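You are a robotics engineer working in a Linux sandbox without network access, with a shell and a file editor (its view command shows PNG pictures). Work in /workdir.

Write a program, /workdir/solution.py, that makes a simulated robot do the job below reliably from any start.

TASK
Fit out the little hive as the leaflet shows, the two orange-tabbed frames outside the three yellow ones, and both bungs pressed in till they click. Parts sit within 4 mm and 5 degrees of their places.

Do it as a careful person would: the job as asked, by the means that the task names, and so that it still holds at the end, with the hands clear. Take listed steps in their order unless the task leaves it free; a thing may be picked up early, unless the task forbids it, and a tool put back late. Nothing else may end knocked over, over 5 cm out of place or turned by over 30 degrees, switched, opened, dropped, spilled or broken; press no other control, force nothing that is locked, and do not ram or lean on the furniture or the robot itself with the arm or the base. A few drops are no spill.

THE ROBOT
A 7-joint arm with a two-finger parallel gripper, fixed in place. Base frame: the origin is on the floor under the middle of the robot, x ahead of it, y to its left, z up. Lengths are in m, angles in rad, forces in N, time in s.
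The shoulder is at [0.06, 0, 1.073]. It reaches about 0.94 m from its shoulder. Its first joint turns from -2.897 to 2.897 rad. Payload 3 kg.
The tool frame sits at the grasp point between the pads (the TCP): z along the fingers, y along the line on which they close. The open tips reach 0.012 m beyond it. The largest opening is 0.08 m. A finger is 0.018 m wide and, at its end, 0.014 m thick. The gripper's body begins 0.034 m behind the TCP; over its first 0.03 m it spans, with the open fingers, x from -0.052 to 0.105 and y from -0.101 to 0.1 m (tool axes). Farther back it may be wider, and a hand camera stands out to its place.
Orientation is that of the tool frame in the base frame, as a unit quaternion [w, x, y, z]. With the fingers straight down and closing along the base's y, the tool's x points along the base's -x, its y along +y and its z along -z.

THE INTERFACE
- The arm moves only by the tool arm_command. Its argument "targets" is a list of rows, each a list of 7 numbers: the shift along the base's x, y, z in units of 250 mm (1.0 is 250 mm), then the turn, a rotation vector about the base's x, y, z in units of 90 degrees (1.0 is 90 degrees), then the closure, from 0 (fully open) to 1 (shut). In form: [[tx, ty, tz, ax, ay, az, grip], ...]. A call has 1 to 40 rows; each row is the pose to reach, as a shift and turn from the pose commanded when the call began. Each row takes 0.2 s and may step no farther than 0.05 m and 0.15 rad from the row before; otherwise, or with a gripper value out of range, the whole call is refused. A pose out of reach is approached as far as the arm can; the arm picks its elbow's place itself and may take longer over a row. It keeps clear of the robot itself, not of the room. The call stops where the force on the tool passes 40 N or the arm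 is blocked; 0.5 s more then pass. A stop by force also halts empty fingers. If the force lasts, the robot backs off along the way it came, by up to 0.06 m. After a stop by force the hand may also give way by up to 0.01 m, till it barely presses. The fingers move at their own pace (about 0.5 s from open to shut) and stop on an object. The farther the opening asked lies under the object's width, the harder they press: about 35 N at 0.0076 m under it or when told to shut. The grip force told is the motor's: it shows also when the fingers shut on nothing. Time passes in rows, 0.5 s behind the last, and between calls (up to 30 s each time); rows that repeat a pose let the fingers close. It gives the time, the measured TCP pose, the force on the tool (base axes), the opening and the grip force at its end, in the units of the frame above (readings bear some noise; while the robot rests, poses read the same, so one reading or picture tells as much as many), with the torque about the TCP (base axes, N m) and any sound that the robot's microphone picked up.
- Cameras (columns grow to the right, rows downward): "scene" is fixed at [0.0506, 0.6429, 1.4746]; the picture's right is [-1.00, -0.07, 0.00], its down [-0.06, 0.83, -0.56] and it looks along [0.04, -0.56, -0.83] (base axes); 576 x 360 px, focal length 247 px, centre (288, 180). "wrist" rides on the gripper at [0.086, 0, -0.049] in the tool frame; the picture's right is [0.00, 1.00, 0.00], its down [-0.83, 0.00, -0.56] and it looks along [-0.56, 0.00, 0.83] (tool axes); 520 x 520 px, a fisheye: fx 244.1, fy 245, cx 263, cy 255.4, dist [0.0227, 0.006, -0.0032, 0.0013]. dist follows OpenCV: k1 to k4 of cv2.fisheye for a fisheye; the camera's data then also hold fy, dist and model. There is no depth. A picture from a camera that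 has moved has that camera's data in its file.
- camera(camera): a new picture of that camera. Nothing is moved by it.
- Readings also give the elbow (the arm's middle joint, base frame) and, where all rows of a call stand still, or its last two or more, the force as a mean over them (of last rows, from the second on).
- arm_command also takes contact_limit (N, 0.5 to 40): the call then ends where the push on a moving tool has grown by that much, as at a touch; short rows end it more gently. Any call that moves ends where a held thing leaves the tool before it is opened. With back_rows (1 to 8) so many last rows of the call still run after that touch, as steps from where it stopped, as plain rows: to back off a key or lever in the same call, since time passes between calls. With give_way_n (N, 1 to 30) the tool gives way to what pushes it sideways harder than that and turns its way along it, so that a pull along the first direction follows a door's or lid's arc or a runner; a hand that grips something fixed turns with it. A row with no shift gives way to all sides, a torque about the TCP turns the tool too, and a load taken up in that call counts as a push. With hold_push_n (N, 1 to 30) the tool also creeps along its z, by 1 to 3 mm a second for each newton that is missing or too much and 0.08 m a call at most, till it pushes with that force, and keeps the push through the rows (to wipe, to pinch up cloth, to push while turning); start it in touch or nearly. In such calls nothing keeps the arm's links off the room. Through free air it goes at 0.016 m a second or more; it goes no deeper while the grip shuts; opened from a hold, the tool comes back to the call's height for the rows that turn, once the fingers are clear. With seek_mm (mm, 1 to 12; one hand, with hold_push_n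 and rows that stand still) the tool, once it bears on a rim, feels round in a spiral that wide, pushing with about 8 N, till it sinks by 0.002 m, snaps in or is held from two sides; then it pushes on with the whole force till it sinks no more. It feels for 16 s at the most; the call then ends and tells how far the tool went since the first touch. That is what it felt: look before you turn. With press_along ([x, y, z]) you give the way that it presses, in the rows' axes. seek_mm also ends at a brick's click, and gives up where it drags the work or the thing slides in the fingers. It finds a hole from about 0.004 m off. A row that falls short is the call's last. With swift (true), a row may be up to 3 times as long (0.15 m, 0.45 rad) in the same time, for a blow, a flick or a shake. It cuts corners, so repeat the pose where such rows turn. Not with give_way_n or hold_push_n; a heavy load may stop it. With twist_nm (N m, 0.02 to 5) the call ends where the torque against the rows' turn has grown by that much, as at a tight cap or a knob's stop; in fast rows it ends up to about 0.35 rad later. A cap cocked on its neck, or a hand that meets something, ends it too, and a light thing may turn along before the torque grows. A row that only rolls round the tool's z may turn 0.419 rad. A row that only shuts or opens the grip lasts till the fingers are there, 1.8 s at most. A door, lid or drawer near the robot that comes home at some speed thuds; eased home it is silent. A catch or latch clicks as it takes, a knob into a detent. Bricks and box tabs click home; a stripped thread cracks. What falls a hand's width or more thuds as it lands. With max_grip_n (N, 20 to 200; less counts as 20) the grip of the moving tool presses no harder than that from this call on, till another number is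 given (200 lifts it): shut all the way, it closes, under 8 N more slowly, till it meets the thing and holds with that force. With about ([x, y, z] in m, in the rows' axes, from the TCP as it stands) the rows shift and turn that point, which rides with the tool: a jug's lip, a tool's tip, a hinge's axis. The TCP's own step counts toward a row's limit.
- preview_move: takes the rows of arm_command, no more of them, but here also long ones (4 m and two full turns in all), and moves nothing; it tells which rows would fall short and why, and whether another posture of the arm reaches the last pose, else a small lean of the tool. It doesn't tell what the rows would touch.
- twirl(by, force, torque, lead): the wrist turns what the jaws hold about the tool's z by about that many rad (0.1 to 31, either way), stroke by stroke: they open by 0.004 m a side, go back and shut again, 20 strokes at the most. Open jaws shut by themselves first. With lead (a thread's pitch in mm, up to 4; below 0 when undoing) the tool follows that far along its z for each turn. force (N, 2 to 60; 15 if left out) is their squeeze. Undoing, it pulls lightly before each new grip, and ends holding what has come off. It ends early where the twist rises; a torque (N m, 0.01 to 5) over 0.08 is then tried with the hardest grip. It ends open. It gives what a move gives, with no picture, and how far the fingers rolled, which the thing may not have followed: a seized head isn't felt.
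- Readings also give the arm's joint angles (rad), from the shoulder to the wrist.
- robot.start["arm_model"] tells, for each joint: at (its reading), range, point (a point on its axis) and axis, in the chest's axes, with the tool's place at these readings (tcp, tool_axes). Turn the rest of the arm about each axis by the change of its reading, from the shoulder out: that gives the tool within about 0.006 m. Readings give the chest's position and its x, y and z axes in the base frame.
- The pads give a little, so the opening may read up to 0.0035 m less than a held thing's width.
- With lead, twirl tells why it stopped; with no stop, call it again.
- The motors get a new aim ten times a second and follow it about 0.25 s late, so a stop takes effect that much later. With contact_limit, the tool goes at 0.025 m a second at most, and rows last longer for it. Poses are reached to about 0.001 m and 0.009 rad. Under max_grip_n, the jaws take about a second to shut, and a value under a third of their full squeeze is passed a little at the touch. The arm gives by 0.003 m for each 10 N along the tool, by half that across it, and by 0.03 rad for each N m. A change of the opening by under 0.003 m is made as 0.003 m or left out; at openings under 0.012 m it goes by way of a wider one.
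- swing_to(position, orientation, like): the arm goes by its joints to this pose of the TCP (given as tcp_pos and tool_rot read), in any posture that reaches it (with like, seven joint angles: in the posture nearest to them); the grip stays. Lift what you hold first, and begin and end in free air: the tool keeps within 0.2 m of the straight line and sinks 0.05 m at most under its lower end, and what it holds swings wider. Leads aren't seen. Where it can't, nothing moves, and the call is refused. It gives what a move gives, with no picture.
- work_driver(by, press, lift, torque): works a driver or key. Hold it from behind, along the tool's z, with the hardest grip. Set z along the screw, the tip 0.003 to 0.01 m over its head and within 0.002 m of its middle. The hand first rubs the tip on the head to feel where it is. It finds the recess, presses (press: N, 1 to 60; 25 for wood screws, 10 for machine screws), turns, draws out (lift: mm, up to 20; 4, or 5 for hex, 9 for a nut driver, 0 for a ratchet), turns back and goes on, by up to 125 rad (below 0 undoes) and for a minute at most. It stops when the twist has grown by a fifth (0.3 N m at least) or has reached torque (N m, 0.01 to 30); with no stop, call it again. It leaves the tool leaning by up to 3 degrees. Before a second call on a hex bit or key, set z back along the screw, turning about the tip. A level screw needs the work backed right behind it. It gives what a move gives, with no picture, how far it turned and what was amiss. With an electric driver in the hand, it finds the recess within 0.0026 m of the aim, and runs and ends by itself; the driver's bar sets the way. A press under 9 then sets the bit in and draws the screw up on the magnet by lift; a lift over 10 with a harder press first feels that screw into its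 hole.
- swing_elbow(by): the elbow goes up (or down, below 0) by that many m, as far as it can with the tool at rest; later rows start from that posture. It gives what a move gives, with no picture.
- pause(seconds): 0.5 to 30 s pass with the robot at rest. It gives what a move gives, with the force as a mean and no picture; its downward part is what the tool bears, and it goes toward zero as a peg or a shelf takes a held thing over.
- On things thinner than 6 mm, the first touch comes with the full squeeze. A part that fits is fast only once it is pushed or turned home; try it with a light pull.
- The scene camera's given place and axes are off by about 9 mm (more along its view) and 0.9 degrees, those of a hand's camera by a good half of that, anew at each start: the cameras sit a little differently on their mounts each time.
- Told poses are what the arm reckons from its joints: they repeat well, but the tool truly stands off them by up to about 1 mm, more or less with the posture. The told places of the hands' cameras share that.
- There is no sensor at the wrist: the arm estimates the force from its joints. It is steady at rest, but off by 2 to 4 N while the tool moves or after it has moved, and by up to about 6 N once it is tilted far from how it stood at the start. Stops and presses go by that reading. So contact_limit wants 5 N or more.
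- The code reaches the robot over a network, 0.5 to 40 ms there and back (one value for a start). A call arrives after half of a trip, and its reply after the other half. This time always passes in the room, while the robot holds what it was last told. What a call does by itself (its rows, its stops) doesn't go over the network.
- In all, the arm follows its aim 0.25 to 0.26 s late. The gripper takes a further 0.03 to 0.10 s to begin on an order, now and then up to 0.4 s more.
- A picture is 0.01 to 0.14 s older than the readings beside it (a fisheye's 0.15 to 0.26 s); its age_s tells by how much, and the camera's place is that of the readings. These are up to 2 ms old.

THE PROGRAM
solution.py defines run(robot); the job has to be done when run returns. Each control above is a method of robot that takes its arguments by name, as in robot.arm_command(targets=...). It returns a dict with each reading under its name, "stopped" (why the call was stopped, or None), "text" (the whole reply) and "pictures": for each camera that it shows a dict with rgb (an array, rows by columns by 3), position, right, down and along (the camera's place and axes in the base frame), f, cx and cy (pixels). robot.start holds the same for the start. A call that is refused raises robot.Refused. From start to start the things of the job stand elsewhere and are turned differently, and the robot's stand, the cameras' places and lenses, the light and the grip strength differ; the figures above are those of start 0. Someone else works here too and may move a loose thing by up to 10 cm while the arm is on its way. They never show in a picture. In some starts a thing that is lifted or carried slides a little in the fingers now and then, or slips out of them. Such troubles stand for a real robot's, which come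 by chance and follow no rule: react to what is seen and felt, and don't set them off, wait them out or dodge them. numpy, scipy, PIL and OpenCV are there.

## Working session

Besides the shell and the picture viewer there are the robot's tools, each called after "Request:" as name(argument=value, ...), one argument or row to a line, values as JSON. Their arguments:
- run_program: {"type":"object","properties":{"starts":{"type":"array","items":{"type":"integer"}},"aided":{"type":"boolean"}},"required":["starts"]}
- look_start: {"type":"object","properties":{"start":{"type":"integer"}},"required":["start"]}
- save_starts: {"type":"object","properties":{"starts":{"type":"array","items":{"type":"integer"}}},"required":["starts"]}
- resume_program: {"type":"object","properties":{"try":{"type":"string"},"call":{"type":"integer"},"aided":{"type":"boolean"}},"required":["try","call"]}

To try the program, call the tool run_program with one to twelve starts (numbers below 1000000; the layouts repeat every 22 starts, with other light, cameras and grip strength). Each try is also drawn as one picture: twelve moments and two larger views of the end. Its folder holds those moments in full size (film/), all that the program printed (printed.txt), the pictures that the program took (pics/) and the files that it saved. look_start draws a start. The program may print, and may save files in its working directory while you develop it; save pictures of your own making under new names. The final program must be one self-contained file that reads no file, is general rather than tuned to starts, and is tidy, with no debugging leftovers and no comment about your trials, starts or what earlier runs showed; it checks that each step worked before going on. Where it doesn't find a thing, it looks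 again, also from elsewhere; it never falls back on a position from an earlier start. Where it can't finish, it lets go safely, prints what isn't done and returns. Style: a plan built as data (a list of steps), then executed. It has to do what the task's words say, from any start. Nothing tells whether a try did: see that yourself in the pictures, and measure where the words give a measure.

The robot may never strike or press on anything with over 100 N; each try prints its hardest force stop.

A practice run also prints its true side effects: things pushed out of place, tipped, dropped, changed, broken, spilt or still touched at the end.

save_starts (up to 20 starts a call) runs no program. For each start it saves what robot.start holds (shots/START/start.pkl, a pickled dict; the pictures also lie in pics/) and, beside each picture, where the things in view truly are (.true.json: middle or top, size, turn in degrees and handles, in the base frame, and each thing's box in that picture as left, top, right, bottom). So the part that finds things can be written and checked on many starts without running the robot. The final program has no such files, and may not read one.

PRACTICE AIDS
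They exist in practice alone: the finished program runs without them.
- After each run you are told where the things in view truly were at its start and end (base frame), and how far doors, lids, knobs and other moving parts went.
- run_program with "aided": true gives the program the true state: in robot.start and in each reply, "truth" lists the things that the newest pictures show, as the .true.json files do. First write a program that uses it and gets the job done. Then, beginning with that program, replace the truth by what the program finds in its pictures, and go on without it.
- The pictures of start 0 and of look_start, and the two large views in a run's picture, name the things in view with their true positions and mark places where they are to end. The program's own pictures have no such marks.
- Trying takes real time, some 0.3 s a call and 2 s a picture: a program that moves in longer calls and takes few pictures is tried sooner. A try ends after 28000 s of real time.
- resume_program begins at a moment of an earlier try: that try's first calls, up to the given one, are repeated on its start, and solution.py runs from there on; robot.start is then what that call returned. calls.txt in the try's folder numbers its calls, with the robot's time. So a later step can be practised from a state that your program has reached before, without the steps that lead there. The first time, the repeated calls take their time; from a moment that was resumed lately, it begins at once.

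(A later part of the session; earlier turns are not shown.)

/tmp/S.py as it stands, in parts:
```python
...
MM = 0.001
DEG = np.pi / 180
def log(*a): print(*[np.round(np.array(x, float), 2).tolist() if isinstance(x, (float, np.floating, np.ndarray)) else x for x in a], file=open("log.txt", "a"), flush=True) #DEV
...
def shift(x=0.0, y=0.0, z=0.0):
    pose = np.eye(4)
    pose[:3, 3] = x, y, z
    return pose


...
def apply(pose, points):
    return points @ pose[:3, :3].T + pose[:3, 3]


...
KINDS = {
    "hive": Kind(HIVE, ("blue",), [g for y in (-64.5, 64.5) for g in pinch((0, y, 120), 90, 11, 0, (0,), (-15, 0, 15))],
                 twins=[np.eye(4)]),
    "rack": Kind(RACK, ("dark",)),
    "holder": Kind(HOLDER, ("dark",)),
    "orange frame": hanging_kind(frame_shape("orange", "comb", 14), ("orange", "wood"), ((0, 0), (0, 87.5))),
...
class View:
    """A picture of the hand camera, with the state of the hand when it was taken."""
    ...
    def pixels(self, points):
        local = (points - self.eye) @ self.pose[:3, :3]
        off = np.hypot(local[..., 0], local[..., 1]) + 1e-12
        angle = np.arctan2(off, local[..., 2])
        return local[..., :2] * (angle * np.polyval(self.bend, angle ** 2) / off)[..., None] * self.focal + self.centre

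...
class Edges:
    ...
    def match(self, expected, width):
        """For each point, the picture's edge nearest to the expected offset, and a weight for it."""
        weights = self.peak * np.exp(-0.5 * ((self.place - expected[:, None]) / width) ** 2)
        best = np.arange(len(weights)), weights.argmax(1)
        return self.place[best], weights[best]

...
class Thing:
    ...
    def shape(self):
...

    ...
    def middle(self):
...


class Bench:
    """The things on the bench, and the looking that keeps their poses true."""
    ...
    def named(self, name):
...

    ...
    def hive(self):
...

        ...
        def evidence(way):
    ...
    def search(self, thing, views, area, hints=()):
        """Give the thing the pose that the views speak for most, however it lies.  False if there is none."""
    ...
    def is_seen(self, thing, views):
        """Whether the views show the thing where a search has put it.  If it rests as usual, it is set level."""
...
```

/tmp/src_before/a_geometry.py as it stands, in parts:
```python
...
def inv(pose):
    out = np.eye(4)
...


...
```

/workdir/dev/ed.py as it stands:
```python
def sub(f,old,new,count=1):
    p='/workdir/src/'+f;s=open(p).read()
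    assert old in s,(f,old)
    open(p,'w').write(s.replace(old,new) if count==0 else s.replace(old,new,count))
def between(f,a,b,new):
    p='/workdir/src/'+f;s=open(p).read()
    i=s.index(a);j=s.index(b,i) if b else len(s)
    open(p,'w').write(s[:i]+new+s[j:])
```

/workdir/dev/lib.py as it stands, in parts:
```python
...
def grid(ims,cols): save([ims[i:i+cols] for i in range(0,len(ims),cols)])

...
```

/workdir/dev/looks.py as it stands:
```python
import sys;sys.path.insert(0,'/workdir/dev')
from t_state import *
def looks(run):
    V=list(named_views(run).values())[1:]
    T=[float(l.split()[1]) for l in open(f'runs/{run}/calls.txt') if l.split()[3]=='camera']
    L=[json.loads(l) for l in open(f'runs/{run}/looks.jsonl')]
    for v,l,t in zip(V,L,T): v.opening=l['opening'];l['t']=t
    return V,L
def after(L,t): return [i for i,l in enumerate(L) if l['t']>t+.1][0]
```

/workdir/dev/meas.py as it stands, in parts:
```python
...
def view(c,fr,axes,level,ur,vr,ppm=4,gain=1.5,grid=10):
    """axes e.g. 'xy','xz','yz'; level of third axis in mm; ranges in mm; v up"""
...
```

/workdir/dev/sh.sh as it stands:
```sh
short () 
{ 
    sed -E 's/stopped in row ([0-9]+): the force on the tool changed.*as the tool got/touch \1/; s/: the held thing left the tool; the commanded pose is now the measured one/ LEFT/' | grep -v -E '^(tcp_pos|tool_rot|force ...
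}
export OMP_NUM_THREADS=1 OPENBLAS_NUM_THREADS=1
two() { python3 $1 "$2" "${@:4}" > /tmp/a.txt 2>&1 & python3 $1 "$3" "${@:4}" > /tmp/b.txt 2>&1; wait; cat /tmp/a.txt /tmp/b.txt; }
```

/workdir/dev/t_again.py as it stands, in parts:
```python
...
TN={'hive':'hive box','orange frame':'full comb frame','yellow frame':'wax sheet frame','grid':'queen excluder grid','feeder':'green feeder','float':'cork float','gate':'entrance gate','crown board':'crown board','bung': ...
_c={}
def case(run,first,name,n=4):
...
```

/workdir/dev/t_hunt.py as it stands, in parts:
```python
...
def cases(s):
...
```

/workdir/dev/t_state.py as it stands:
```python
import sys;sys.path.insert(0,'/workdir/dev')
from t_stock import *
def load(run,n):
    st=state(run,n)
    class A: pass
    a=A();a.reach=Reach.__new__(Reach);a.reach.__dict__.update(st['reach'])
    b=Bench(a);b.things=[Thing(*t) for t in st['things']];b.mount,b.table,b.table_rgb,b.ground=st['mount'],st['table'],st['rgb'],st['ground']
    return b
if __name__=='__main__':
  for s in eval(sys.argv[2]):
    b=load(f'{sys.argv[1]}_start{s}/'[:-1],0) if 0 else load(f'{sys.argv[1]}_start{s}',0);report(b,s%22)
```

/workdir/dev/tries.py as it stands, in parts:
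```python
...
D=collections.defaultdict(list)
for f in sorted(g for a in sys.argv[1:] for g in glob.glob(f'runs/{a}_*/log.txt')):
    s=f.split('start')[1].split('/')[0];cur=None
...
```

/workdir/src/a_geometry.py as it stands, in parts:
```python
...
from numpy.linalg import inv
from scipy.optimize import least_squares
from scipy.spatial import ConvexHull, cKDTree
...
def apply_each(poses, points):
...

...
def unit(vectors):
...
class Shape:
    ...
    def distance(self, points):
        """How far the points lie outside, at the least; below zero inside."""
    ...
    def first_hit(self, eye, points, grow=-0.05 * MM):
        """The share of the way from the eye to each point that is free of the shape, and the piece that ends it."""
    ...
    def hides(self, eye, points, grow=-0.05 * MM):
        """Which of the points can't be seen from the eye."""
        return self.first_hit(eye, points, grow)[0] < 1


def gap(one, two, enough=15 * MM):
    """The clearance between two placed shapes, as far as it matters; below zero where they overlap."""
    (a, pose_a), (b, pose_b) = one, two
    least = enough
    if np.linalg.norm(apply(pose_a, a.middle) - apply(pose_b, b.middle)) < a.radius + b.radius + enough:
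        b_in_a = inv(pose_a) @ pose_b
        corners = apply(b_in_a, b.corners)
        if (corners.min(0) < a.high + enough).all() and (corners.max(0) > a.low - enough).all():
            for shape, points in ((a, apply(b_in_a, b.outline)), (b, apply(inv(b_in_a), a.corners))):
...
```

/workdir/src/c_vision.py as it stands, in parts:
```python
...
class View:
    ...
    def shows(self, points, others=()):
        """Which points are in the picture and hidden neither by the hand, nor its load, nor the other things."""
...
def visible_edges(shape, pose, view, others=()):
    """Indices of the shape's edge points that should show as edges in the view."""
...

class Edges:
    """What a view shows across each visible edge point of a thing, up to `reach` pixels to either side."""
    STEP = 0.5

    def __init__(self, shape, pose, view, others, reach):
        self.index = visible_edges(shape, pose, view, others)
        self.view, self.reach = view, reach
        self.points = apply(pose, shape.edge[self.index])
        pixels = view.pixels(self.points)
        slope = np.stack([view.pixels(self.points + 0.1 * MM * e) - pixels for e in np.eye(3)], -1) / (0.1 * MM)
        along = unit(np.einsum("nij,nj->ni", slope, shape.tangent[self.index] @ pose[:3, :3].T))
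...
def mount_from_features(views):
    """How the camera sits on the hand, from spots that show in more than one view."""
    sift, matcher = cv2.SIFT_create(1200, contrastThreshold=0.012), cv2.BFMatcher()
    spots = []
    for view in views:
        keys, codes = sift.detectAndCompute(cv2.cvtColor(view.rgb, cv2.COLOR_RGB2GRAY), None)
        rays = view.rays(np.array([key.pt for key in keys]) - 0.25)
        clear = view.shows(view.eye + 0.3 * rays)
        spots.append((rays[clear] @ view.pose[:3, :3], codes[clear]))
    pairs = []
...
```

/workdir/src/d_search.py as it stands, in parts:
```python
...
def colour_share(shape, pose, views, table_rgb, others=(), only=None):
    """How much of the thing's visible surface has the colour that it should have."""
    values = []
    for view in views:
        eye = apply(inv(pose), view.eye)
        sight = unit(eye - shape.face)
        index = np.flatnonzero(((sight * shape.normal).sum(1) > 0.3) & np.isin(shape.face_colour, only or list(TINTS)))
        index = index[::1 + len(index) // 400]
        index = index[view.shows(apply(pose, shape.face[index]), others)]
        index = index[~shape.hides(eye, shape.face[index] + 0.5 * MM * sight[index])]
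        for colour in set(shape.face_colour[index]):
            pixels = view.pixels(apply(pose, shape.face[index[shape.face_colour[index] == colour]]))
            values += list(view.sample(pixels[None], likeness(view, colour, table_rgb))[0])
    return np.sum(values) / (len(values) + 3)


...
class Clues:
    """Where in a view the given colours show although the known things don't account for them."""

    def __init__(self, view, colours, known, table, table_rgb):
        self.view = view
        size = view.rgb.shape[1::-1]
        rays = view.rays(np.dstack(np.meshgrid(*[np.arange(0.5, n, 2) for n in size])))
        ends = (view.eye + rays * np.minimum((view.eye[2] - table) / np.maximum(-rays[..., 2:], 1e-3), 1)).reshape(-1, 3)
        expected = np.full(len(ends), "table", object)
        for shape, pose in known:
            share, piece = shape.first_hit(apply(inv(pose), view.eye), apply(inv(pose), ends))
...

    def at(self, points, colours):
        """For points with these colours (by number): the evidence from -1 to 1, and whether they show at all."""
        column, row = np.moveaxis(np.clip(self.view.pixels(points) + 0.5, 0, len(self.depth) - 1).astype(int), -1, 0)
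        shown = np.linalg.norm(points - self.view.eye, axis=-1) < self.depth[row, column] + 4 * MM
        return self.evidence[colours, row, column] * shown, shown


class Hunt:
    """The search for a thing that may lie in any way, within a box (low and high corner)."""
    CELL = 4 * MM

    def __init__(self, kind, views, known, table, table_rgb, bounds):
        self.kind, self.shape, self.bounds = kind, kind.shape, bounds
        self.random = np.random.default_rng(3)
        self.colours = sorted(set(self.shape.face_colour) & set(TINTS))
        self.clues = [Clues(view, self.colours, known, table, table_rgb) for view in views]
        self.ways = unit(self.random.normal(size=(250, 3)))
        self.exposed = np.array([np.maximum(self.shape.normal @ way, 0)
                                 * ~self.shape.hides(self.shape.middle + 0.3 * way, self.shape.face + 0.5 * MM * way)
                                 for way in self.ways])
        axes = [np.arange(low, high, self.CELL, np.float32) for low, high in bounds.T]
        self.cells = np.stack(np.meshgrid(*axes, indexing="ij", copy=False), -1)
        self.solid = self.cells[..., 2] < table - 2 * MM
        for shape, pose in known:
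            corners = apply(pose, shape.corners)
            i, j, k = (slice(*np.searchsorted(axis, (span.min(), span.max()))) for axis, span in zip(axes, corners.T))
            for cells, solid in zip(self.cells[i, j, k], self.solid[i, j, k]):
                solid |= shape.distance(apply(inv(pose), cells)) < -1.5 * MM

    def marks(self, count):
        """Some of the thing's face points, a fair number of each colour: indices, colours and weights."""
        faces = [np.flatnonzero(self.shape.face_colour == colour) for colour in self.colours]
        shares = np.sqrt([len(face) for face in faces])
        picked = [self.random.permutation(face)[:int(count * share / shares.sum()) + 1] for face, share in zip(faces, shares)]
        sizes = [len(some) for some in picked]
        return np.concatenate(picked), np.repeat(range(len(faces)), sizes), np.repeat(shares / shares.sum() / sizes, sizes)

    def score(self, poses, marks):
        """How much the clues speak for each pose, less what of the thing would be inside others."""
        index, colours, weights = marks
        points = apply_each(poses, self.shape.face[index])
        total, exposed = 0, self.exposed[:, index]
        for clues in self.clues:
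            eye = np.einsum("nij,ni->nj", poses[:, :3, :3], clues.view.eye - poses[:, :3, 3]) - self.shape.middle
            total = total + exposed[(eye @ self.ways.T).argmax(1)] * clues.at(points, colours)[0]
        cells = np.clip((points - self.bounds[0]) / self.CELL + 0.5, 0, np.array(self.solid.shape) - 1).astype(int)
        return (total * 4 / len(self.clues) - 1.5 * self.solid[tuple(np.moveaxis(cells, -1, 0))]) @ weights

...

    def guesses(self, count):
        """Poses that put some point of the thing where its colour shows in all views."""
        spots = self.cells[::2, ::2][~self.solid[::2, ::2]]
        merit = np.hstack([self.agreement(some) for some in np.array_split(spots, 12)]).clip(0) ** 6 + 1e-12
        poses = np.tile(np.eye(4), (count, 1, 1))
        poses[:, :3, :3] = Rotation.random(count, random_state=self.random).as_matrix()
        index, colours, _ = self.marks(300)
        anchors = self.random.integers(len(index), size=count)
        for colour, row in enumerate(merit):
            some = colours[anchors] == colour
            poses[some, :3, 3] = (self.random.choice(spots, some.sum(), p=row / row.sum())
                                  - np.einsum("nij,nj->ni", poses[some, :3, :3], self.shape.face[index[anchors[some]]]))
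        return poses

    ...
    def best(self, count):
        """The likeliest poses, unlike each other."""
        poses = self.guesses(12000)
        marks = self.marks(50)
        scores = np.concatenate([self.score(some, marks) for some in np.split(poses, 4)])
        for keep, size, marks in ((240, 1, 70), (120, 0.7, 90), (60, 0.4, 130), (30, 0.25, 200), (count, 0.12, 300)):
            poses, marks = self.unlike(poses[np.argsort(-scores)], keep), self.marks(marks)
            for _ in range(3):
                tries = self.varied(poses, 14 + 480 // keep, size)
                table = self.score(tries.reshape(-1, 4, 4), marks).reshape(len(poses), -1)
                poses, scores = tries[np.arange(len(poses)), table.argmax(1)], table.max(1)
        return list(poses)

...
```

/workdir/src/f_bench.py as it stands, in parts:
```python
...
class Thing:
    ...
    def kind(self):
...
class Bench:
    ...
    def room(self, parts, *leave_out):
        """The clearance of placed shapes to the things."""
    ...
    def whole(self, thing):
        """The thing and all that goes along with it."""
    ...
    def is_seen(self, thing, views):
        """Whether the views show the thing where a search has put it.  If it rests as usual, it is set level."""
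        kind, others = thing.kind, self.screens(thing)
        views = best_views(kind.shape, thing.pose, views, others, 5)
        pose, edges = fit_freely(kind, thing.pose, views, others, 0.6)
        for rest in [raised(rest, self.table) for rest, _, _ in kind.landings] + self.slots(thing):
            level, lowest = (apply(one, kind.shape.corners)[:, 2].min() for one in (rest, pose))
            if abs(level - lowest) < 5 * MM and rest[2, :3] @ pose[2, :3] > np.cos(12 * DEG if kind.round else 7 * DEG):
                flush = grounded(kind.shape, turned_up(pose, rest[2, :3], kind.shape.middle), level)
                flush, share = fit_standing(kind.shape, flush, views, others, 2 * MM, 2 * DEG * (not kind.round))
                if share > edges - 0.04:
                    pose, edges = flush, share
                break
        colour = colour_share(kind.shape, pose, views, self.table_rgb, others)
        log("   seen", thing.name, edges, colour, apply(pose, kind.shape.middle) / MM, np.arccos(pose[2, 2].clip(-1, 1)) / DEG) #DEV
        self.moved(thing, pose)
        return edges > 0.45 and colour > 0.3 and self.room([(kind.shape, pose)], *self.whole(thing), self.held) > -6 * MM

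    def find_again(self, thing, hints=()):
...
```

```bash
cd /workdir; source dev/sh.sh; cat dev/t_stock.py | head -40; ls runs/*/looks.jsonl | sed 's#runs/##; s#/.*##' | tr '\n' ' '; grep -c 'TRUTH look' runs/02[0-2]*/log.txt | sed 's#runs/##; s#/log.txt##' | tr '\n' ' '; cat dev/t_hunt.py | head -30
```

```text
import sys;sys.path.insert(0,'/workdir/dev')
from t_col import *
NAMES={'hive':HIVE,'rack':RACK,'roof':ROOF,'crown board':CROWN,'holder':HOLDER,'feeder':FEEDER,'float':FLOAT,'bung':BUNG,'gate':GATE,'orange frame':SH['full comb frame'],'yellow frame':SH['wax sheet frame'],'grid':GRID}
def report(b,s):
    it=world(s);o=''
    for t in b.things:
        c=[(np.linalg.norm(apply(T,sh.middle)-t.middle),T) for sh,T in it if sh is NAMES[t.name]]
        d,T=min(c,key=lambda p:p[0]);a=min(apart(T@w,t.pose)[1] for w in t.kind.twins)
        o+=f"{t.name[:4]} {d/MM:.1f}/{0 if t.kind.round else a/DEG:.1f} "
    print(' =>',s,f'table {b.table:.4f}',o,'MISSING',b.missing())
if __name__=='__main__':
  if 'q' in sys.argv: S.log=lambda *a:None
  for s in [int(a) for a in sys.argv[1:] if a.isdigit()]:
    V=run_views(f'012_start{s}');b=Bench(None);t0=time.time()
    b.take_stock(V[1:9]);print(time.time()-t0)
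    report(b,s)
016_start1 016_start10 016_start11 016_start12 016_start13 016_start2 016_start3 016_start4 016_start5 016_start6 016_start8 016_start9 018_start0 018_start1 018_start14 018_start15 018_start16 018_start17 018_start18 018_start19 018_start20 018_start21 018_start7 018_start9 019_start1 019_start13 019_start16 019_start17 019_start2 019_start3 019_start4 019_start5 019_start6 019_start9 020_start0 020_start10 020_start13 020_start2 020_start21 020_start3 020_start4 020_start7 021_start30 021_start31 021_start32 021_start33 021_start34 021_start35 021_start36 021_start37 021_start38 021_start39 021_start40 021_start41 022_start0 022_start1 022_start10 022_start13 022_start2 022_start21 022_start3 022_start4 022_start7 022_start8 020_start0:4 020_start10:3 020_start13:2 020_start2:1 020_start21:3 020_start3:4 020_start4:3 020_start7:2 021_start30:0 021_start31:1 021_start32:0 021_start33:6 021_start34:3 021_start35:3 021_start36:4 021_start37:3 021_start38:0 021_start39:2 021_start40:1 021_start41:1 022_start0:5 022_start1:14 022_start10:16 022_start13:4 022_start2:10 022_start21:7 022_start3:3 022_start4:4 022_start7:6 022_start8:7 import sys;sys.path.insert(0,'/workdir/dev')
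from looks import *
import pickle
S.log=lambda *a:None
TN={'hive':'hive box','orange frame':'full comb frame','yellow frame':'wax sheet frame','grid':'queen excluder grid','feeder':'green feeder','float':'cork float','gate':'entrance gate','crown board':'crown board','bung':'red bung','roof':'hive roof'}
def cases(s):
    run=f'019_start{s}';V,L=looks(run);b=load(run,0)
    for k,(name,spot,first,things) in enumerate(pickle.load(open(f'runs/{run}/cases.pkl','rb'))):
        b.things=[Thing(*t) for t in things]
        tt=[t for l in L[first:first+4] for t in l['truth'] if t['name']==TN[name] and all(np.linalg.norm(x.middle-t['centre'])>.008 for x in b.named(name))]
        yield k,b,name,np.array(spot),V[first:first+4],(tt[0] if tt else None)
if __name__=='__main__':
  ims=[]
  for s in eval(sys.argv[1]):
    for k,b,name,spot,views,t in cases(s):
        if len(sys.argv)>2 and name not in sys.argv[2]: continue
        t0=time.time();kind=KINDS[name]
        bounds=np.array([[*(spot[:2]-.25),b.table-.008],[*(spot[:2]+.25),b.table+.2]])
        H=Hunt(kind,views,b.others(),b.table,b.table_rgb,bounds);t1=time.time()
        R=H.best(6);t2=time.time()
        out=[]
        for sc,p in R:
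            p2,e=fit(kind.shape,p,views,p@shift(*kind.shape.middle),[6*DEG,6*DEG,6*DEG*(not kind.round),4*MM,4*MM,4*MM],b.others(),4)
            s2=H.score(p2[None],H.marks(600))[0]
            out.append((e*s2,sc,s2,e,p2))
        out.sort(key=lambda o:-o[0])
        f=lambda o:f"{o[1]:.2f}>{o[2]:.2f} e{o[3]:.2f} "+(f"d{np.linalg.norm(apply(o[4],kind.shape.middle)-t['centre'])/MM:.0f} a{np.arccos(o[4][2,2])/DEG:.0f}" if t else '')
        print(s,k,name[:8],t and t['tilt'],'|',f(out[0]),'|',f(out[1]),f'{t1-t0:.0f}+{t2-t1:.0f}+{time.time()-t2:.0f}s',flush=True)
        pickle.dump(out[0][4],open(f'/tmp/h_{s}_{k}.pkl','wb'))
```

```bash
cd /workdir; source dev/sh.sh; grep -n 'def named_views' -A14 dev/*.py | head -30; cat > dev/mk_cases.py <<'E'
import sys;sys.path.insert(0,'/workdir/dev')
from t_again import *
import re,os,glob
os.makedirs('/tmp/cases',exist_ok=True)
def dump(key,b,name,spot,views,t,things):
    pickle.dump(dict(name=name,spot=spot,truth=t,things=things,mount=b.mount,table=b.table,rgb=b.table_rgb,ground=b.ground,
      views=[dict(png=cv2.imencode('.png',v.rgb)[1],focal=v.focal,centre=v.centre,bend=v.bend,told=v.told,tool=v.tool,opening=v.opening) for v in views]),open(f'/tmp/cases/{key}.pkl','wb'))
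for f in sorted(glob.glob('runs/02[0-2]_*/log.txt')+glob.glob('runs/02[5-9]_*/log.txt')+glob.glob('runs/03*/log.txt')):
    run=f.split('/')[1];name=None;seen=[]
    if not os.path.exists(f'runs/{run}/looks.jsonl') or glob.glob(f'/tmp/cases/{run}_*'): continue
    for l in open(f):
        m=re.match(r'   search ([a-z ]+) \[',l)
        if m: name=m[1]
        m=re.match(r'   TRUTH look (\d+)',l)
        if m:
            try: b,th,views,t=case(run,int(m[1]),name)
            except Exception as e: print(run,m[1],e);continue
            V,L=_c[run] if 0 else __import__('t_again')._c[run]
            cand=b.named(name);tt=[t for l in L[int(m[1]):int(m[1])+4] for t in l['truth'] if t['name']==TN[name]]
            th=max(cand,key=lambda c:min([np.linalg.norm(c.middle-t['centre']) for t in tt],default=0)+(0 if c.fitted else .004))
            tt=[t for t in tt if all(np.linalg.norm(c.middle-t['centre'])>.008 for c in cand if c is not th)]
            if not tt or len(views)<4 or any(np.linalg.norm(np.array(tt[-1]['centre'])-c)<.01 for c in seen): continue
            t=tt[-1];seen.append(t['centre'])
            dump(f'{run}_{m[1]}',b,name,th.middle,views,t,[(x.name,x.pose,x.fitted) for x in b.things if x is not th])
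import t_hunt
for f in sorted(glob.glob('runs/019_*/cases.pkl')):
    s=int(f.split('start')[1].split('/')[0])
    if glob.glob(f'/tmp/cases/019_start{s}_*'): continue
    for k,b,name,spot,views,t in t_hunt.cases(s):
        if t: dump(f'019_start{s}_{k}',b,name,spot,views,t,[(x.name,x.pose,x.fitted) for x in b.things])
E
python3 dev/mk_cases.py; ls /tmp/cases | wc -l; du -sh /tmp/cases
cat > dev/t_cases.py <<'E'
"""t_cases.py PART(0/1/all) [filter words]"""
import sys;sys.path.insert(0,'/workdir/dev')
from t_state import *
import glob
S.log=lambda *a:None
def get(key):
    c=pickle.load(open(f'/tmp/cases/{key}.pkl','rb'));b=Bench(None)
    b.things=[Thing(*t) for t in c['things']];b.mount,b.table,b.table_rgb,b.ground=c['mount'],c['table'],c['rgb'],c['ground']
    for t in b.things: t.pose[:3,:3]=Rotation.from_matrix(t.pose[:3,:3]).as_matrix()
    views=[]
    for d in c['views']:
        T=d['told'];v=View(dict(rgb=cv2.imdecode(d['png'],1),f=d['focal'][0],fy=d['focal'][1],cx=d['centre'][0],cy=d['centre'][1],dist=list(d['bend'][:-1][::-1]),position=T[:3,3],right=T[:3,0],down=T[:3,1],along=T[:3,2]),d['tool'],d['opening'],b.mount);views.append(v)
    th=Thing(c['name'],shift(*c['spot'])@shift(*-KINDS[c['name']].shape.middle));b.things.append(th)
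    return b,th,views,c['truth']
def keys(): return sorted(f.split('/')[-1][:-4] for f in glob.glob('/tmp/cases/*.pkl'))
def one(key):
    b,th,views,t=get(key);t0=time.time()
    ok=b.search(th,views,th.middle[:2]+np.array([[-.22],[.22]]));seen=ok and b.is_seen(th,views)
    d=np.linalg.norm(th.middle-t['centre'])/MM;a=abs(np.arccos(th.pose[2,2].clip(-1,1))/DEG-t['tilt'])
    good=d<6 and a<10
    print(f"{key:18s} {th.name:13s} z{t['centre'][2]} t{t['tilt']:<4} d{d:<4.0f} a{a:<4.0f} seen {int(seen)} {'ok' if good and seen else 'UNSEEN' if good else 'WRONG' if seen else 'MISS'} {time.time()-t0:.0f}s",flush=True)
if __name__=='__main__':
    K=keys()
    if len(sys.argv)>2: K=[k for k in K if k in sys.argv[2:]]
    for k in (K if sys.argv[1]=='all' else K[int(sys.argv[1])::2]): one(k)
E
two dev/t_cases.py 0 1 > /tmp/cases_0.txt; grep -c ' ok' /tmp/cases_0.txt; grep -v ' ok' /tmp/cases_0.txt
```

```text
dev/lib.py:92:def named_views(run,opening=0.08):
dev/lib.py-93-    d=(glob.glob(f'runs/{run}')+glob.glob(f'runs/{run}*'))[0]
dev/lib.py-94-    V=run_views(run,state(run,0)['mount'],opening)
dev/lib.py-95-    return dict(zip([int(os.path.basename(f).split('_')[0]) for f in sorted(glob.glob(d+'/pics/*wrist.png'))],V))
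020_start0 62 Non-positive determinant (left-handed or null coordinate frame) in rotation matrix 0: [[0. 0. 0.]
 [0. 0. 0.]
 [0. 0. 0.]].
020_start10 58 Non-positive determinant (left-handed or null coordinate frame) in rotation matrix 0: [[0. 0. 0.]
 [0. 0. 0.]
 [0. 0. 0.]].
020_start13 56 Non-positive determinant (left-handed or null coordinate frame) in rotation matrix 0: [[0. 0. 0.]
 [0. 0. 0.]
 [0. 0. 0.]].
020_start21 62 Non-positive determinant (left-handed or null coordinate frame) in rotation matrix 0: [[0. 0. 0.]
 [0. 0. 0.]
 [0. 0. 0.]].
020_start4 46 Non-positive determinant (left-handed or null coordinate frame) in rotation matrix 0: [[0. 0. 0.]
 [0. 0. 0.]
 [0. 0. 0.]].
127
189M	/tmp/cases
103
019_start1_5       roof          z0.84 t31   d248  a6    seen 0 MISS 8s
019_start2_1       float         z0.777 t0    d337  a53   seen 0 MISS 5s
019_start3_1       bung          z0.769 t90   d251  a27   seen 0 MISS 4s
019_start3_3       float         z0.788 t49   d204  a20   seen 1 WRONG 4s
019_start4_1       bung          z0.765 t180  d255  a59   seen 1 WRONG 4s
019_start5_1       float         z0.858 t54   d259  a9    seen 0 MISS 4s
019_start9_2       float         z0.777 t0    d269  a48   seen 0 MISS 4s
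020_start3_90      bung          z0.874 t0    d4    a107  seen 0 MISS 4s
022_start10_29     yellow frame  z0.872 t79   d225  a63   seen 0 MISS 6s
022_start10_93     roof          z0.907 t6    d344  a67   seen 0 MISS 8s
022_start1_90      bung          z0.751 t0    d3    a34   seen 1 WRONG 3s
022_start4_35      grid          z0.837 t65   d357  a28   seen 0 MISS 6s
022_start7_26      yellow frame  z0.879 t43   d328  a26   seen 1 WRONG 7s
019_start17_2      feeder        z0.897 t0    d7    a0    seen 1 WRONG 6s
019_start2_4       grid          z0.84 t133  d270  a17   seen 0 MISS 5s
019_start5_0       yellow frame  z0.813 t0    d280  a100  seen 0 MISS 6s
019_start9_1       gate          z0.768 t90   d224  a3    seen 0 MISS 5s
019_start9_3       grid          z0.798 t98   d22   a37   seen 0 MISS 6s
020_start10_31     grid          z0.86 t23   d303  a65   seen 1 WRONG 5s
020_start21_17     yellow frame  z0.819 t6    d273  a5    seen 1 WRONG 7s
022_start10_67     crown board   z0.77 t15   d314  a153  seen 0 MISS 5s
022_start13_10     orange frame  z0.795 t140  d286  a31   seen 0 MISS 7s
022_start2_65      crown board   z0.763 t166  d21   a152  seen 1 WRONG 6s
022_start7_45      yellow frame  z0.811 t88   d385  a61   seen 0 MISS 7s
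```

```bash
cd /workdir; source dev/sh.sh; cat > dev/v_cases.py <<'E'
import sys;sys.path.insert(0,'/workdir/dev')
from t_cases import *
ims=[]
for k in sys.argv[1:]:
    b,th,views,t=get(k);c0=np.array(t['centre'])
    print(k,th.name,'from spot',round(np.linalg.norm((th.middle-c0)[:2])/MM),'in hive',(apply(inv(b.hive.pose),c0)/MM).round())
    row=[]
    for v in views:
        c=np.clip(v.pixels(c0).astype(int),80,440)
        im=v.rgb.copy();cv2.drawMarker(im,tuple(int(x) for x in v.pixels(c0)),(0,255,0),0,5,1)
        row.append(cv2.resize(im[c[1]-80:c[1]+80,c[0]-80:c[0]+80],(200,200),interpolation=cv2.INTER_CUBIC))
    im=np.hstack(row);cv2.putText(im,k[2:]+' '+th.name,(3,14),0,0.5,(255,255,255),1);ims.append(im)
grid(ims,2)
E
python3 dev/v_cases.py $(grep -v ' ok' /tmp/cases_0.txt | awk '{print $1}' | grep -v -E '022_start(4_35|13_10|2_65|10_93)' | sort | head -16)
```

```text
019_start17_2 feeder from spot 29 in hive [ 97. -41. 157.]
019_start1_5 roof from spot 110 in hive [-186.    3.  101.]
019_start2_1 float from spot 2 in hive [85.  1. 37.]
019_start2_4 grid from spot 21 in hive [ 68.   2. 100.]
019_start3_1 bung from spot 3 in hive [-74.   0.  29.]
019_start3_3 float from spot 99 in hive [-164. -253.   48.]
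019_start4_1 bung from spot 36 in hive [-39. -18.  24.]
019_start5_0 yellow frame from spot 36 in hive [68.  2. 74.]
019_start5_1 float from spot 8 in hive [ 96. -17. 119.]
019_start9_1 gate from spot 54 in hive [-58.  -7.  28.]
019_start9_2 float from spot 0 in hive [83.  0. 37.]
019_start9_3 grid from spot 14 in hive [-36.  -1.  58.]
020_start10_31 grid from spot 29 in hive [ 82.  77. 120.]
020_start21_17 yellow frame from spot 46 in hive [-18.  -3.  79.]
020_start3_90 bung from spot 8 in hive [-69.  -2. 135.]
022_start10_29 yellow frame from spot 34 in hive [-21.  15. 132.]
```

View /workdir/dev/m.png

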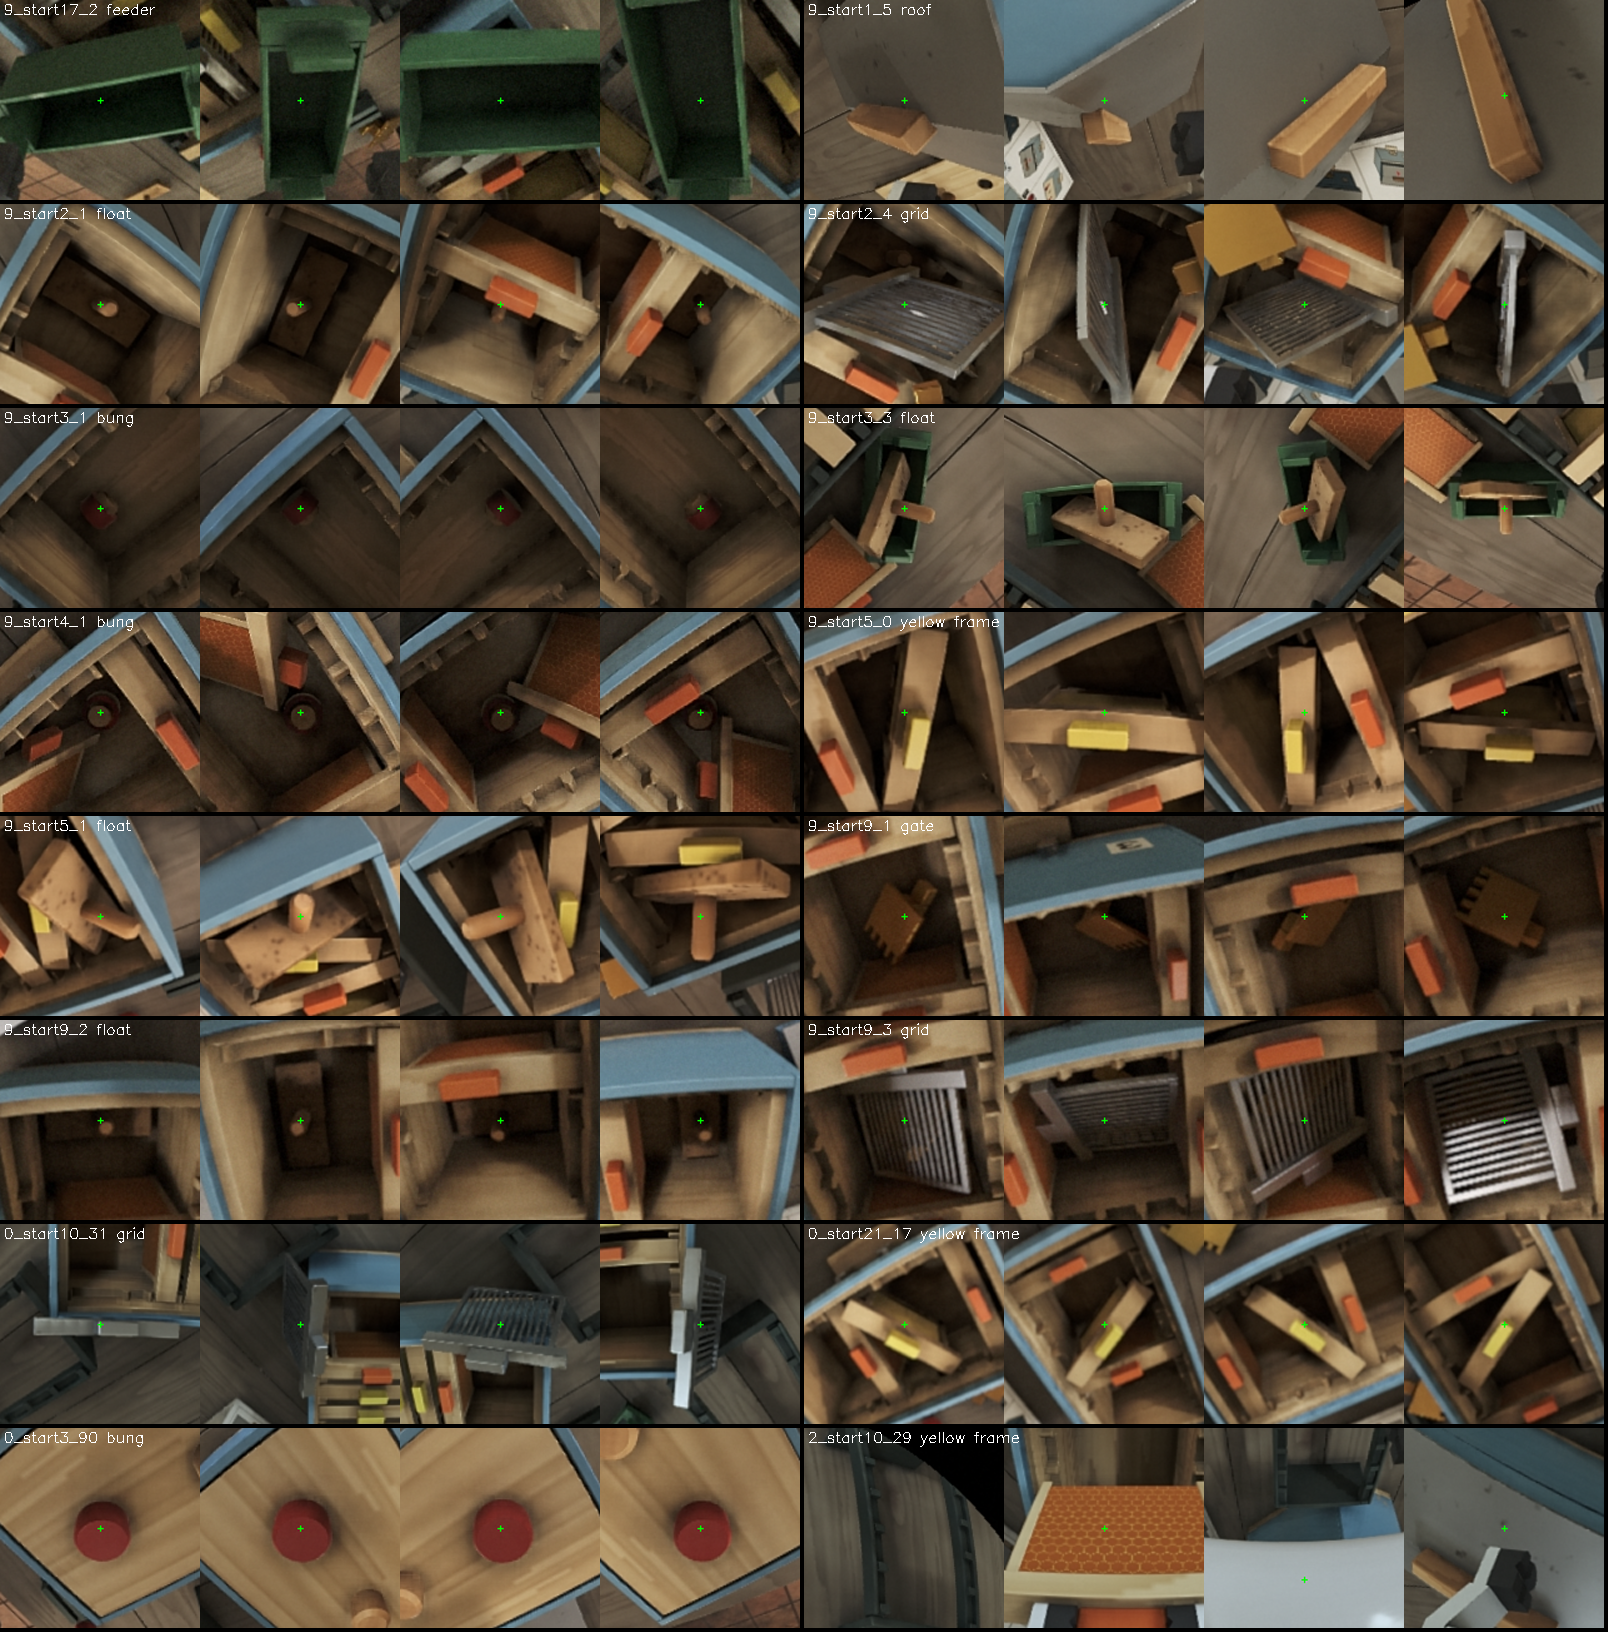

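```bash
cd /workdir; source dev/sh.sh; grep -n "sorted(glob" dev/lib.py dev/t_col.py dev/base.py 2>/dev/null; sed -i "s#sorted(glob.glob(d+'/pics/\*wrist.png'))#sorted(glob.glob(d+'/pics/*wrist.png'),key=lambda f:int(f.split('/')[-1].split('_')[0]))#" dev/lib.py; grep -n 'def run_views' -A12 dev/lib.py; cp -r src /tmp/src_024; python3 - <<'E'
import sys;sys.path.insert(0,'dev')
from ed import *
sub('d_search.py','''    """Where in a view the given colours show although the known things don't account for them."""
''','''    """The colours and edges in a view that the known things don't account for."""
    BLURS = (5.0, 3.0, 1.5)
''')
between('d_search.py','''
    def at(self, points, colours):''','''class Hunt:''','''        self.grain = self._grain(known)

    def _grain(self, known):
        """The edges as complex numbers, whose angle is twice the edge's: one picture for each blur."""
        image = self.view.image
        slope = cv2.Sobel(image, -1, 0, 1, scale=0.25) - 1j * cv2.Sobel(image, -1, 1, 0, scale=0.25)
        grain = (slope ** 2).sum(2) / ((np.abs(slope) ** 2).sum(2) + (7 + 0.09 * image.mean(2)) ** 2)
        explained = np.zeros(grain.shape, np.uint8)
        for shape, pose in known:
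            index = visible_edges(shape, pose, self.view)
            for along in (-MM, 0, MM):
                row, column, shown = self.spots(apply(pose, shape.edge[index] + along * shape.tangent[index]))
                explained[row[shown], column[shown]] = 1
        grain[(cv2.dilate(explained, np.ones((3, 3))) > 0) | (self.depth == 0)] = 0
        blurred = [blur * gaussian_filter(grain, blur) for blur in self.BLURS]
        return [field / np.maximum(np.abs(field), 1) for field in blurred]

    def spots(self, points):
        """The row and column of each point, and whether it shows at all."""
        column, row = np.moveaxis(np.clip(self.view.pixels(points) + 0.5, 0, len(self.depth) - 1).astype(int), -1, 0)
        return row, column, np.linalg.norm(points - self.view.eye, axis=-1) < self.depth[row, column] + 4 * MM

    def colour(self, points, colours):
        """For points with these colours (by number): the evidence from -1 to 1, and whether they show at all."""
        row, column, shown = self.spots(points)
        return self.evidence[colours, row, column] * shown, shown

    def edge(self, points, ahead, sharpness):
        """For edge points, each with a point a little ahead on its edge: the evidence from -1 to 1."""
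        row, column, shown = self.spots(points)
        along = (self.view.pixels(ahead) - self.view.pixels(points)) @ (1, 1j) + 1e-9
        return (self.grain[sharpness][row, column] * along.conj() / along).real * shown


''')
sub('d_search.py','''                                 for way in self.ways])
''','''                                 for way in self.ways])
        self.outlined = np.array([self.shape.shows_edges(self.shape.middle + 0.3 * way) for way in self.ways])
''')
between('d_search.py','''    def score(self, poses, marks):''','''    def guesses(''','''    def score(self, poses, marks, sharpness=2):
        """How much the clues speak for each pose, less what of the thing would be inside others or in the air."""
        index, colours, weights, rim = marks
        points, edge = apply_each(poses, self.shape.face[index]), apply_each(poses, self.shape.edge[rim])
        ahead = apply_each(poses, self.shape.edge[rim] + MM * self.shape.tangent[rim])
        total = 0
        for clues in self.clues:
            eye = np.einsum("nij,ni->nj", poses[:, :3, :3], clues.view.eye - poses[:, :3, 3]) - self.shape.middle
            way = (eye @ self.ways.T).argmax(1)
            total += WC * (self.exposed[:, index][way] * clues.colour(points, colours)[0]) @ weights
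            total += WE * (self.outlined[:, rim][way] * clues.edge(edge, ahead, sharpness)).mean(1)
        inside = self.solid[self.cell(points)] @ weights
        afloat = self.air[self.cell(edge)].min(1)
        return total / len(self.clues) - 1.5 * inside - WA * np.maximum(afloat - 10 * MM, 0)

    def cell(self, points):
        cells = np.clip((points - self.bounds[0]) / self.CELL + 0.5, 0, np.array(self.solid.shape) - 1)
        return tuple(np.moveaxis(cells.astype(int), -1, 0))

    def agreement(self, spots):
        """For each colour and spot, how much the views agree that the colour is there."""
        seen = [clues.colour(spots, np.arange(len(self.colours))[:, None]) for clues in self.clues]
        return sum(evidence for evidence, _ in seen) / (0.7 + sum(shown for _, shown in seen))

''')
sub('d_search.py','''solid |= shape.distance(apply(inv(pose), cells)) < -1.5 * MM
''','''solid |= shape.distance(apply(inv(pose), cells)) < -1.5 * MM
        self.air = distance_transform_cdt(~self.solid) * np.float16(self.CELL)
''')
sub('d_search.py','''a fair number of each colour: indices, colours and weights."""''','''a fair number of each colour, with colours and weights; and some edge points."""''')
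sub('d_search.py','''        return np.concatenate(picked), np.repeat(range(len(faces)), sizes), np.repeat(shares / shares.sum() / sizes, sizes)
''','''        return (np.concatenate(picked), np.repeat(range(len(faces)), sizes), np.repeat(shares / shares.sum() / sizes, sizes),
                self.random.permutation(len(self.shape.edge))[:count])
''')
sub('d_search.py','index, colours, _ = self.marks(300)','index, colours, *_ = self.marks(300)')
sub('d_search.py','self.score(some, marks) for','self.score(some, marks, 0) for')
sub('d_search.py','''        for keep, size, marks in ((240, 1, 70), (120, 0.7, 90), (60, 0.4, 130), (30, 0.25, 200), (count, 0.12, 300)):''','''        for keep, size, marks, sharpness in ((240, 1, 70, 0), (120, 0.7, 90, 0), (60, 0.4, 130, 1), (30, 0.25, 200, 1),
                                             (count, 0.12, 300, 2)):''')
sub('d_search.py','self.score(tries.reshape(-1, 4, 4), marks)','self.score(tries.reshape(-1, 4, 4), marks, sharpness)')
sub('d_search.py','class Hunt:','WC, WE, WA = 2.0, 3.0, 10.0\n\n\nclass Hunt:')
sub('a_geometry.py','from scipy.optimize','from scipy.ndimage import distance_transform_cdt, gaussian_filter\nfrom scipy.optimize')
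sub('a_geometry.py','''        return self.first_hit(eye, points, grow)[0] < 1
''','''        return self.first_hit(eye, points, grow)[0] < 1

    def shows_edges(self, eye):
        """Which of the edge points show as edges from the eye."""
        sight = unit(eye - self.edge)
        one, two = (sight * self.one).sum(1), (sight * self.two).sum(1)
        able = np.where(self.smooth, one * two <= 0, np.maximum(one, two) > 0.02)
        able &= np.abs((sight * self.tangent).sum(1)) < 0.97
        able[able] = ~self.hides(eye, self.edge[able] + 0.5 * MM * sight[able])
        return able
''')
between('c_vision.py','''    eye = apply(inv(pose), view.eye)
    sight = unit(eye - shape.edge)''','''

class Edges''','''    index = np.flatnonzero(shape.shows_edges(apply(inv(pose), view.eye)))
    return index[view.shows(apply(pose, shape.edge[index]), others)]
''')
E
rm /tmp/cases/022_start10_*; python3 dev/mk_cases.py 2>&1 | grep -v '^ \['| cut -c1-60; sed -i 's/np.array(\[\[-.22\],\[.22\]\])/np.array([[-R],[R]])/; s/^S.log=.*/S.log=lambda *a:None\nimport os;R=float(os.environ.get("R",.22));exec(os.environ.get("X",""),S.__dict__)/' dev/t_cases.py; BAD=$(grep -v ' ok' /tmp/cases_0.txt | awk '{print $1}'); two dev/t_cases.py 0 1 $BAD
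```

```text
dev/lib.py:5:src=''.join(open(f).read() for f in sorted(glob.glob('src/*.py')))
dev/lib.py:19:    fs=sorted(glob.glob(d+'/pics/*wrist.png')); cs=[pic(f[:-4]) for f in fs]
dev/lib.py:95:    return dict(zip([int(os.path.basename(f).split('_')[0]) for f in sorted(glob.glob(d+'/pics/*wrist.png'))],V))
16:def run_views(run,mount=np.zeros(6),opening=0.08):
17-    import pickle
18-    d=glob.glob(f'runs/{run}')+glob.glob(f'runs/{run}_*'); d=d[0]; s=int(d.split('start')[1])
19-    fs=sorted(glob.glob(d+'/pics/*wrist.png'),key=lambda f:int(f.split('/')[-1].split('_')[0])); cs=[pic(f[:-4]) for f in fs]
20-    st=pickle.load(open(f'shots/{s if os.path.exists(f"shots/{s}") else s%22}/start.pkl','rb'))
21-    M=inv(_told(st['pictures']['wrist']))@tool_of(st)
22-    return [View(c,_told(c)@M,opening,mount) for c in cs]
23-def truth(s):
24-    th={}
25-    for c in ('scene','wrist'):
26-        for t in json.load(open(f'shots/{s}/pics/000_{c}.true.json'))['things']: th[(t['name'],tuple(t['centre']))]=t
27-    return list(th.values())
28-def true_pose(t,shape):
019_start17_2      feeder        z0.897 t0    d7    a0    seen 1 WRONG 8s
019_start2_1       float         z0.777 t0    d281  a64   seen 0 MISS 7s
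019_start3_1       bung          z0.769 t90   d144  a18   seen 0 MISS 6s
019_start4_1       bung          z0.765 t180  d1    a1    seen 1 ok 6s
019_start5_1       float         z0.858 t54   d1    a0    seen 1 ok 7s
019_start9_2       float         z0.777 t0    d201  a30   seen 0 MISS 6s
020_start10_31     grid          z0.86 t23   d269  a132  seen 0 MISS 9s
020_start3_90      bung          z0.874 t0    d0    a1    seen 1 ok 7s
022_start10_67     crown board   z0.77 t15   d1    a0    seen 1 ok 9s
022_start13_10     orange frame  z0.795 t140  d1    a0    seen 1 ok 10s
022_start2_65      crown board   z0.763 t166  d21   a152  seen 1 WRONG 8s
022_start7_26      yellow frame  z0.879 t43   d1    a0    seen 1 ok 10s
019_start1_5       roof          z0.84 t31   d2    a0    seen 1 ok 11s
019_start2_4       grid          z0.84 t133  d1    a1    seen 0 UNSEEN 8s
019_start3_3       float         z0.788 t49   d1    a1    seen 1 ok 7s
019_start5_0       yellow frame  z0.813 t0    d1    a0    seen 1 ok 9s
019_start9_1       gate          z0.768 t90   d1    a1    seen 1 ok 7s
019_start9_3       grid          z0.798 t98   d2    a0    seen 1 ok 9s
020_start21_17     yellow frame  z0.819 t6    d1    a1    seen 1 ok 10s
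022_start10_29     yellow frame  z0.872 t79   d1    a1    seen 1 ok 10s
022_start10_93     roof          z0.907 t6    d1    a0    seen 1 ok 12s
022_start1_90      bung          z0.751 t0    d2    a0    seen 1 ok 6s
022_start4_35      grid          z0.837 t65   d2    a0    seen 0 UNSEEN 8s
022_start7_45      yellow frame  z0.811 t88   d232  a33   seen 0 MISS 9s
```

```bash
cd /workdir; source dev/sh.sh; python3 - <<'E'
import sys;sys.path.insert(0,'dev')
from ed import *
sub('f_bench.py','''        return edges > 0.45 and colour > 0.3 and self.room([(kind.shape, pose)], *self.whole(thing), self.held) > -6 * MM
''','''        fits_in = self.room([(kind.shape, pose)], *self.whole(thing), self.held) > -6 * MM
        return fits_in and (edges > 0.45 and colour > 0.3 or edges > 0.62 and colour > 0.1)
''')
E
export R=0.15; two dev/t_cases.py 0 1 > /tmp/cases_1.txt; grep -c ' ok' /tmp/cases_1.txt; grep -v ' ok' /tmp/cases_1.txt
```

```text
119
019_start2_1       float         z0.777 t0    d1    a1    seen 0 UNSEEN 7s
019_start9_2       float         z0.777 t0    d11   a147  seen 0 MISS 6s
022_start10_101    hive          z0.805 t0    d1    a0    seen 0 UNSEEN 5s
019_start17_2      feeder        z0.897 t0    d7    a0    seen 1 WRONG 9s
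019_start2_4       grid          z0.84 t133  d8    a1    seen 0 MISS 9s
019_start3_2       grid          z0.745 t87   d391  a15   seen 0 MISS 8s
022_start2_65      crown board   z0.763 t166  d21   a152  seen 1 WRONG 9s
022_start7_45      yellow frame  z0.811 t88   d202  a70   seen 0 MISS 10s
```

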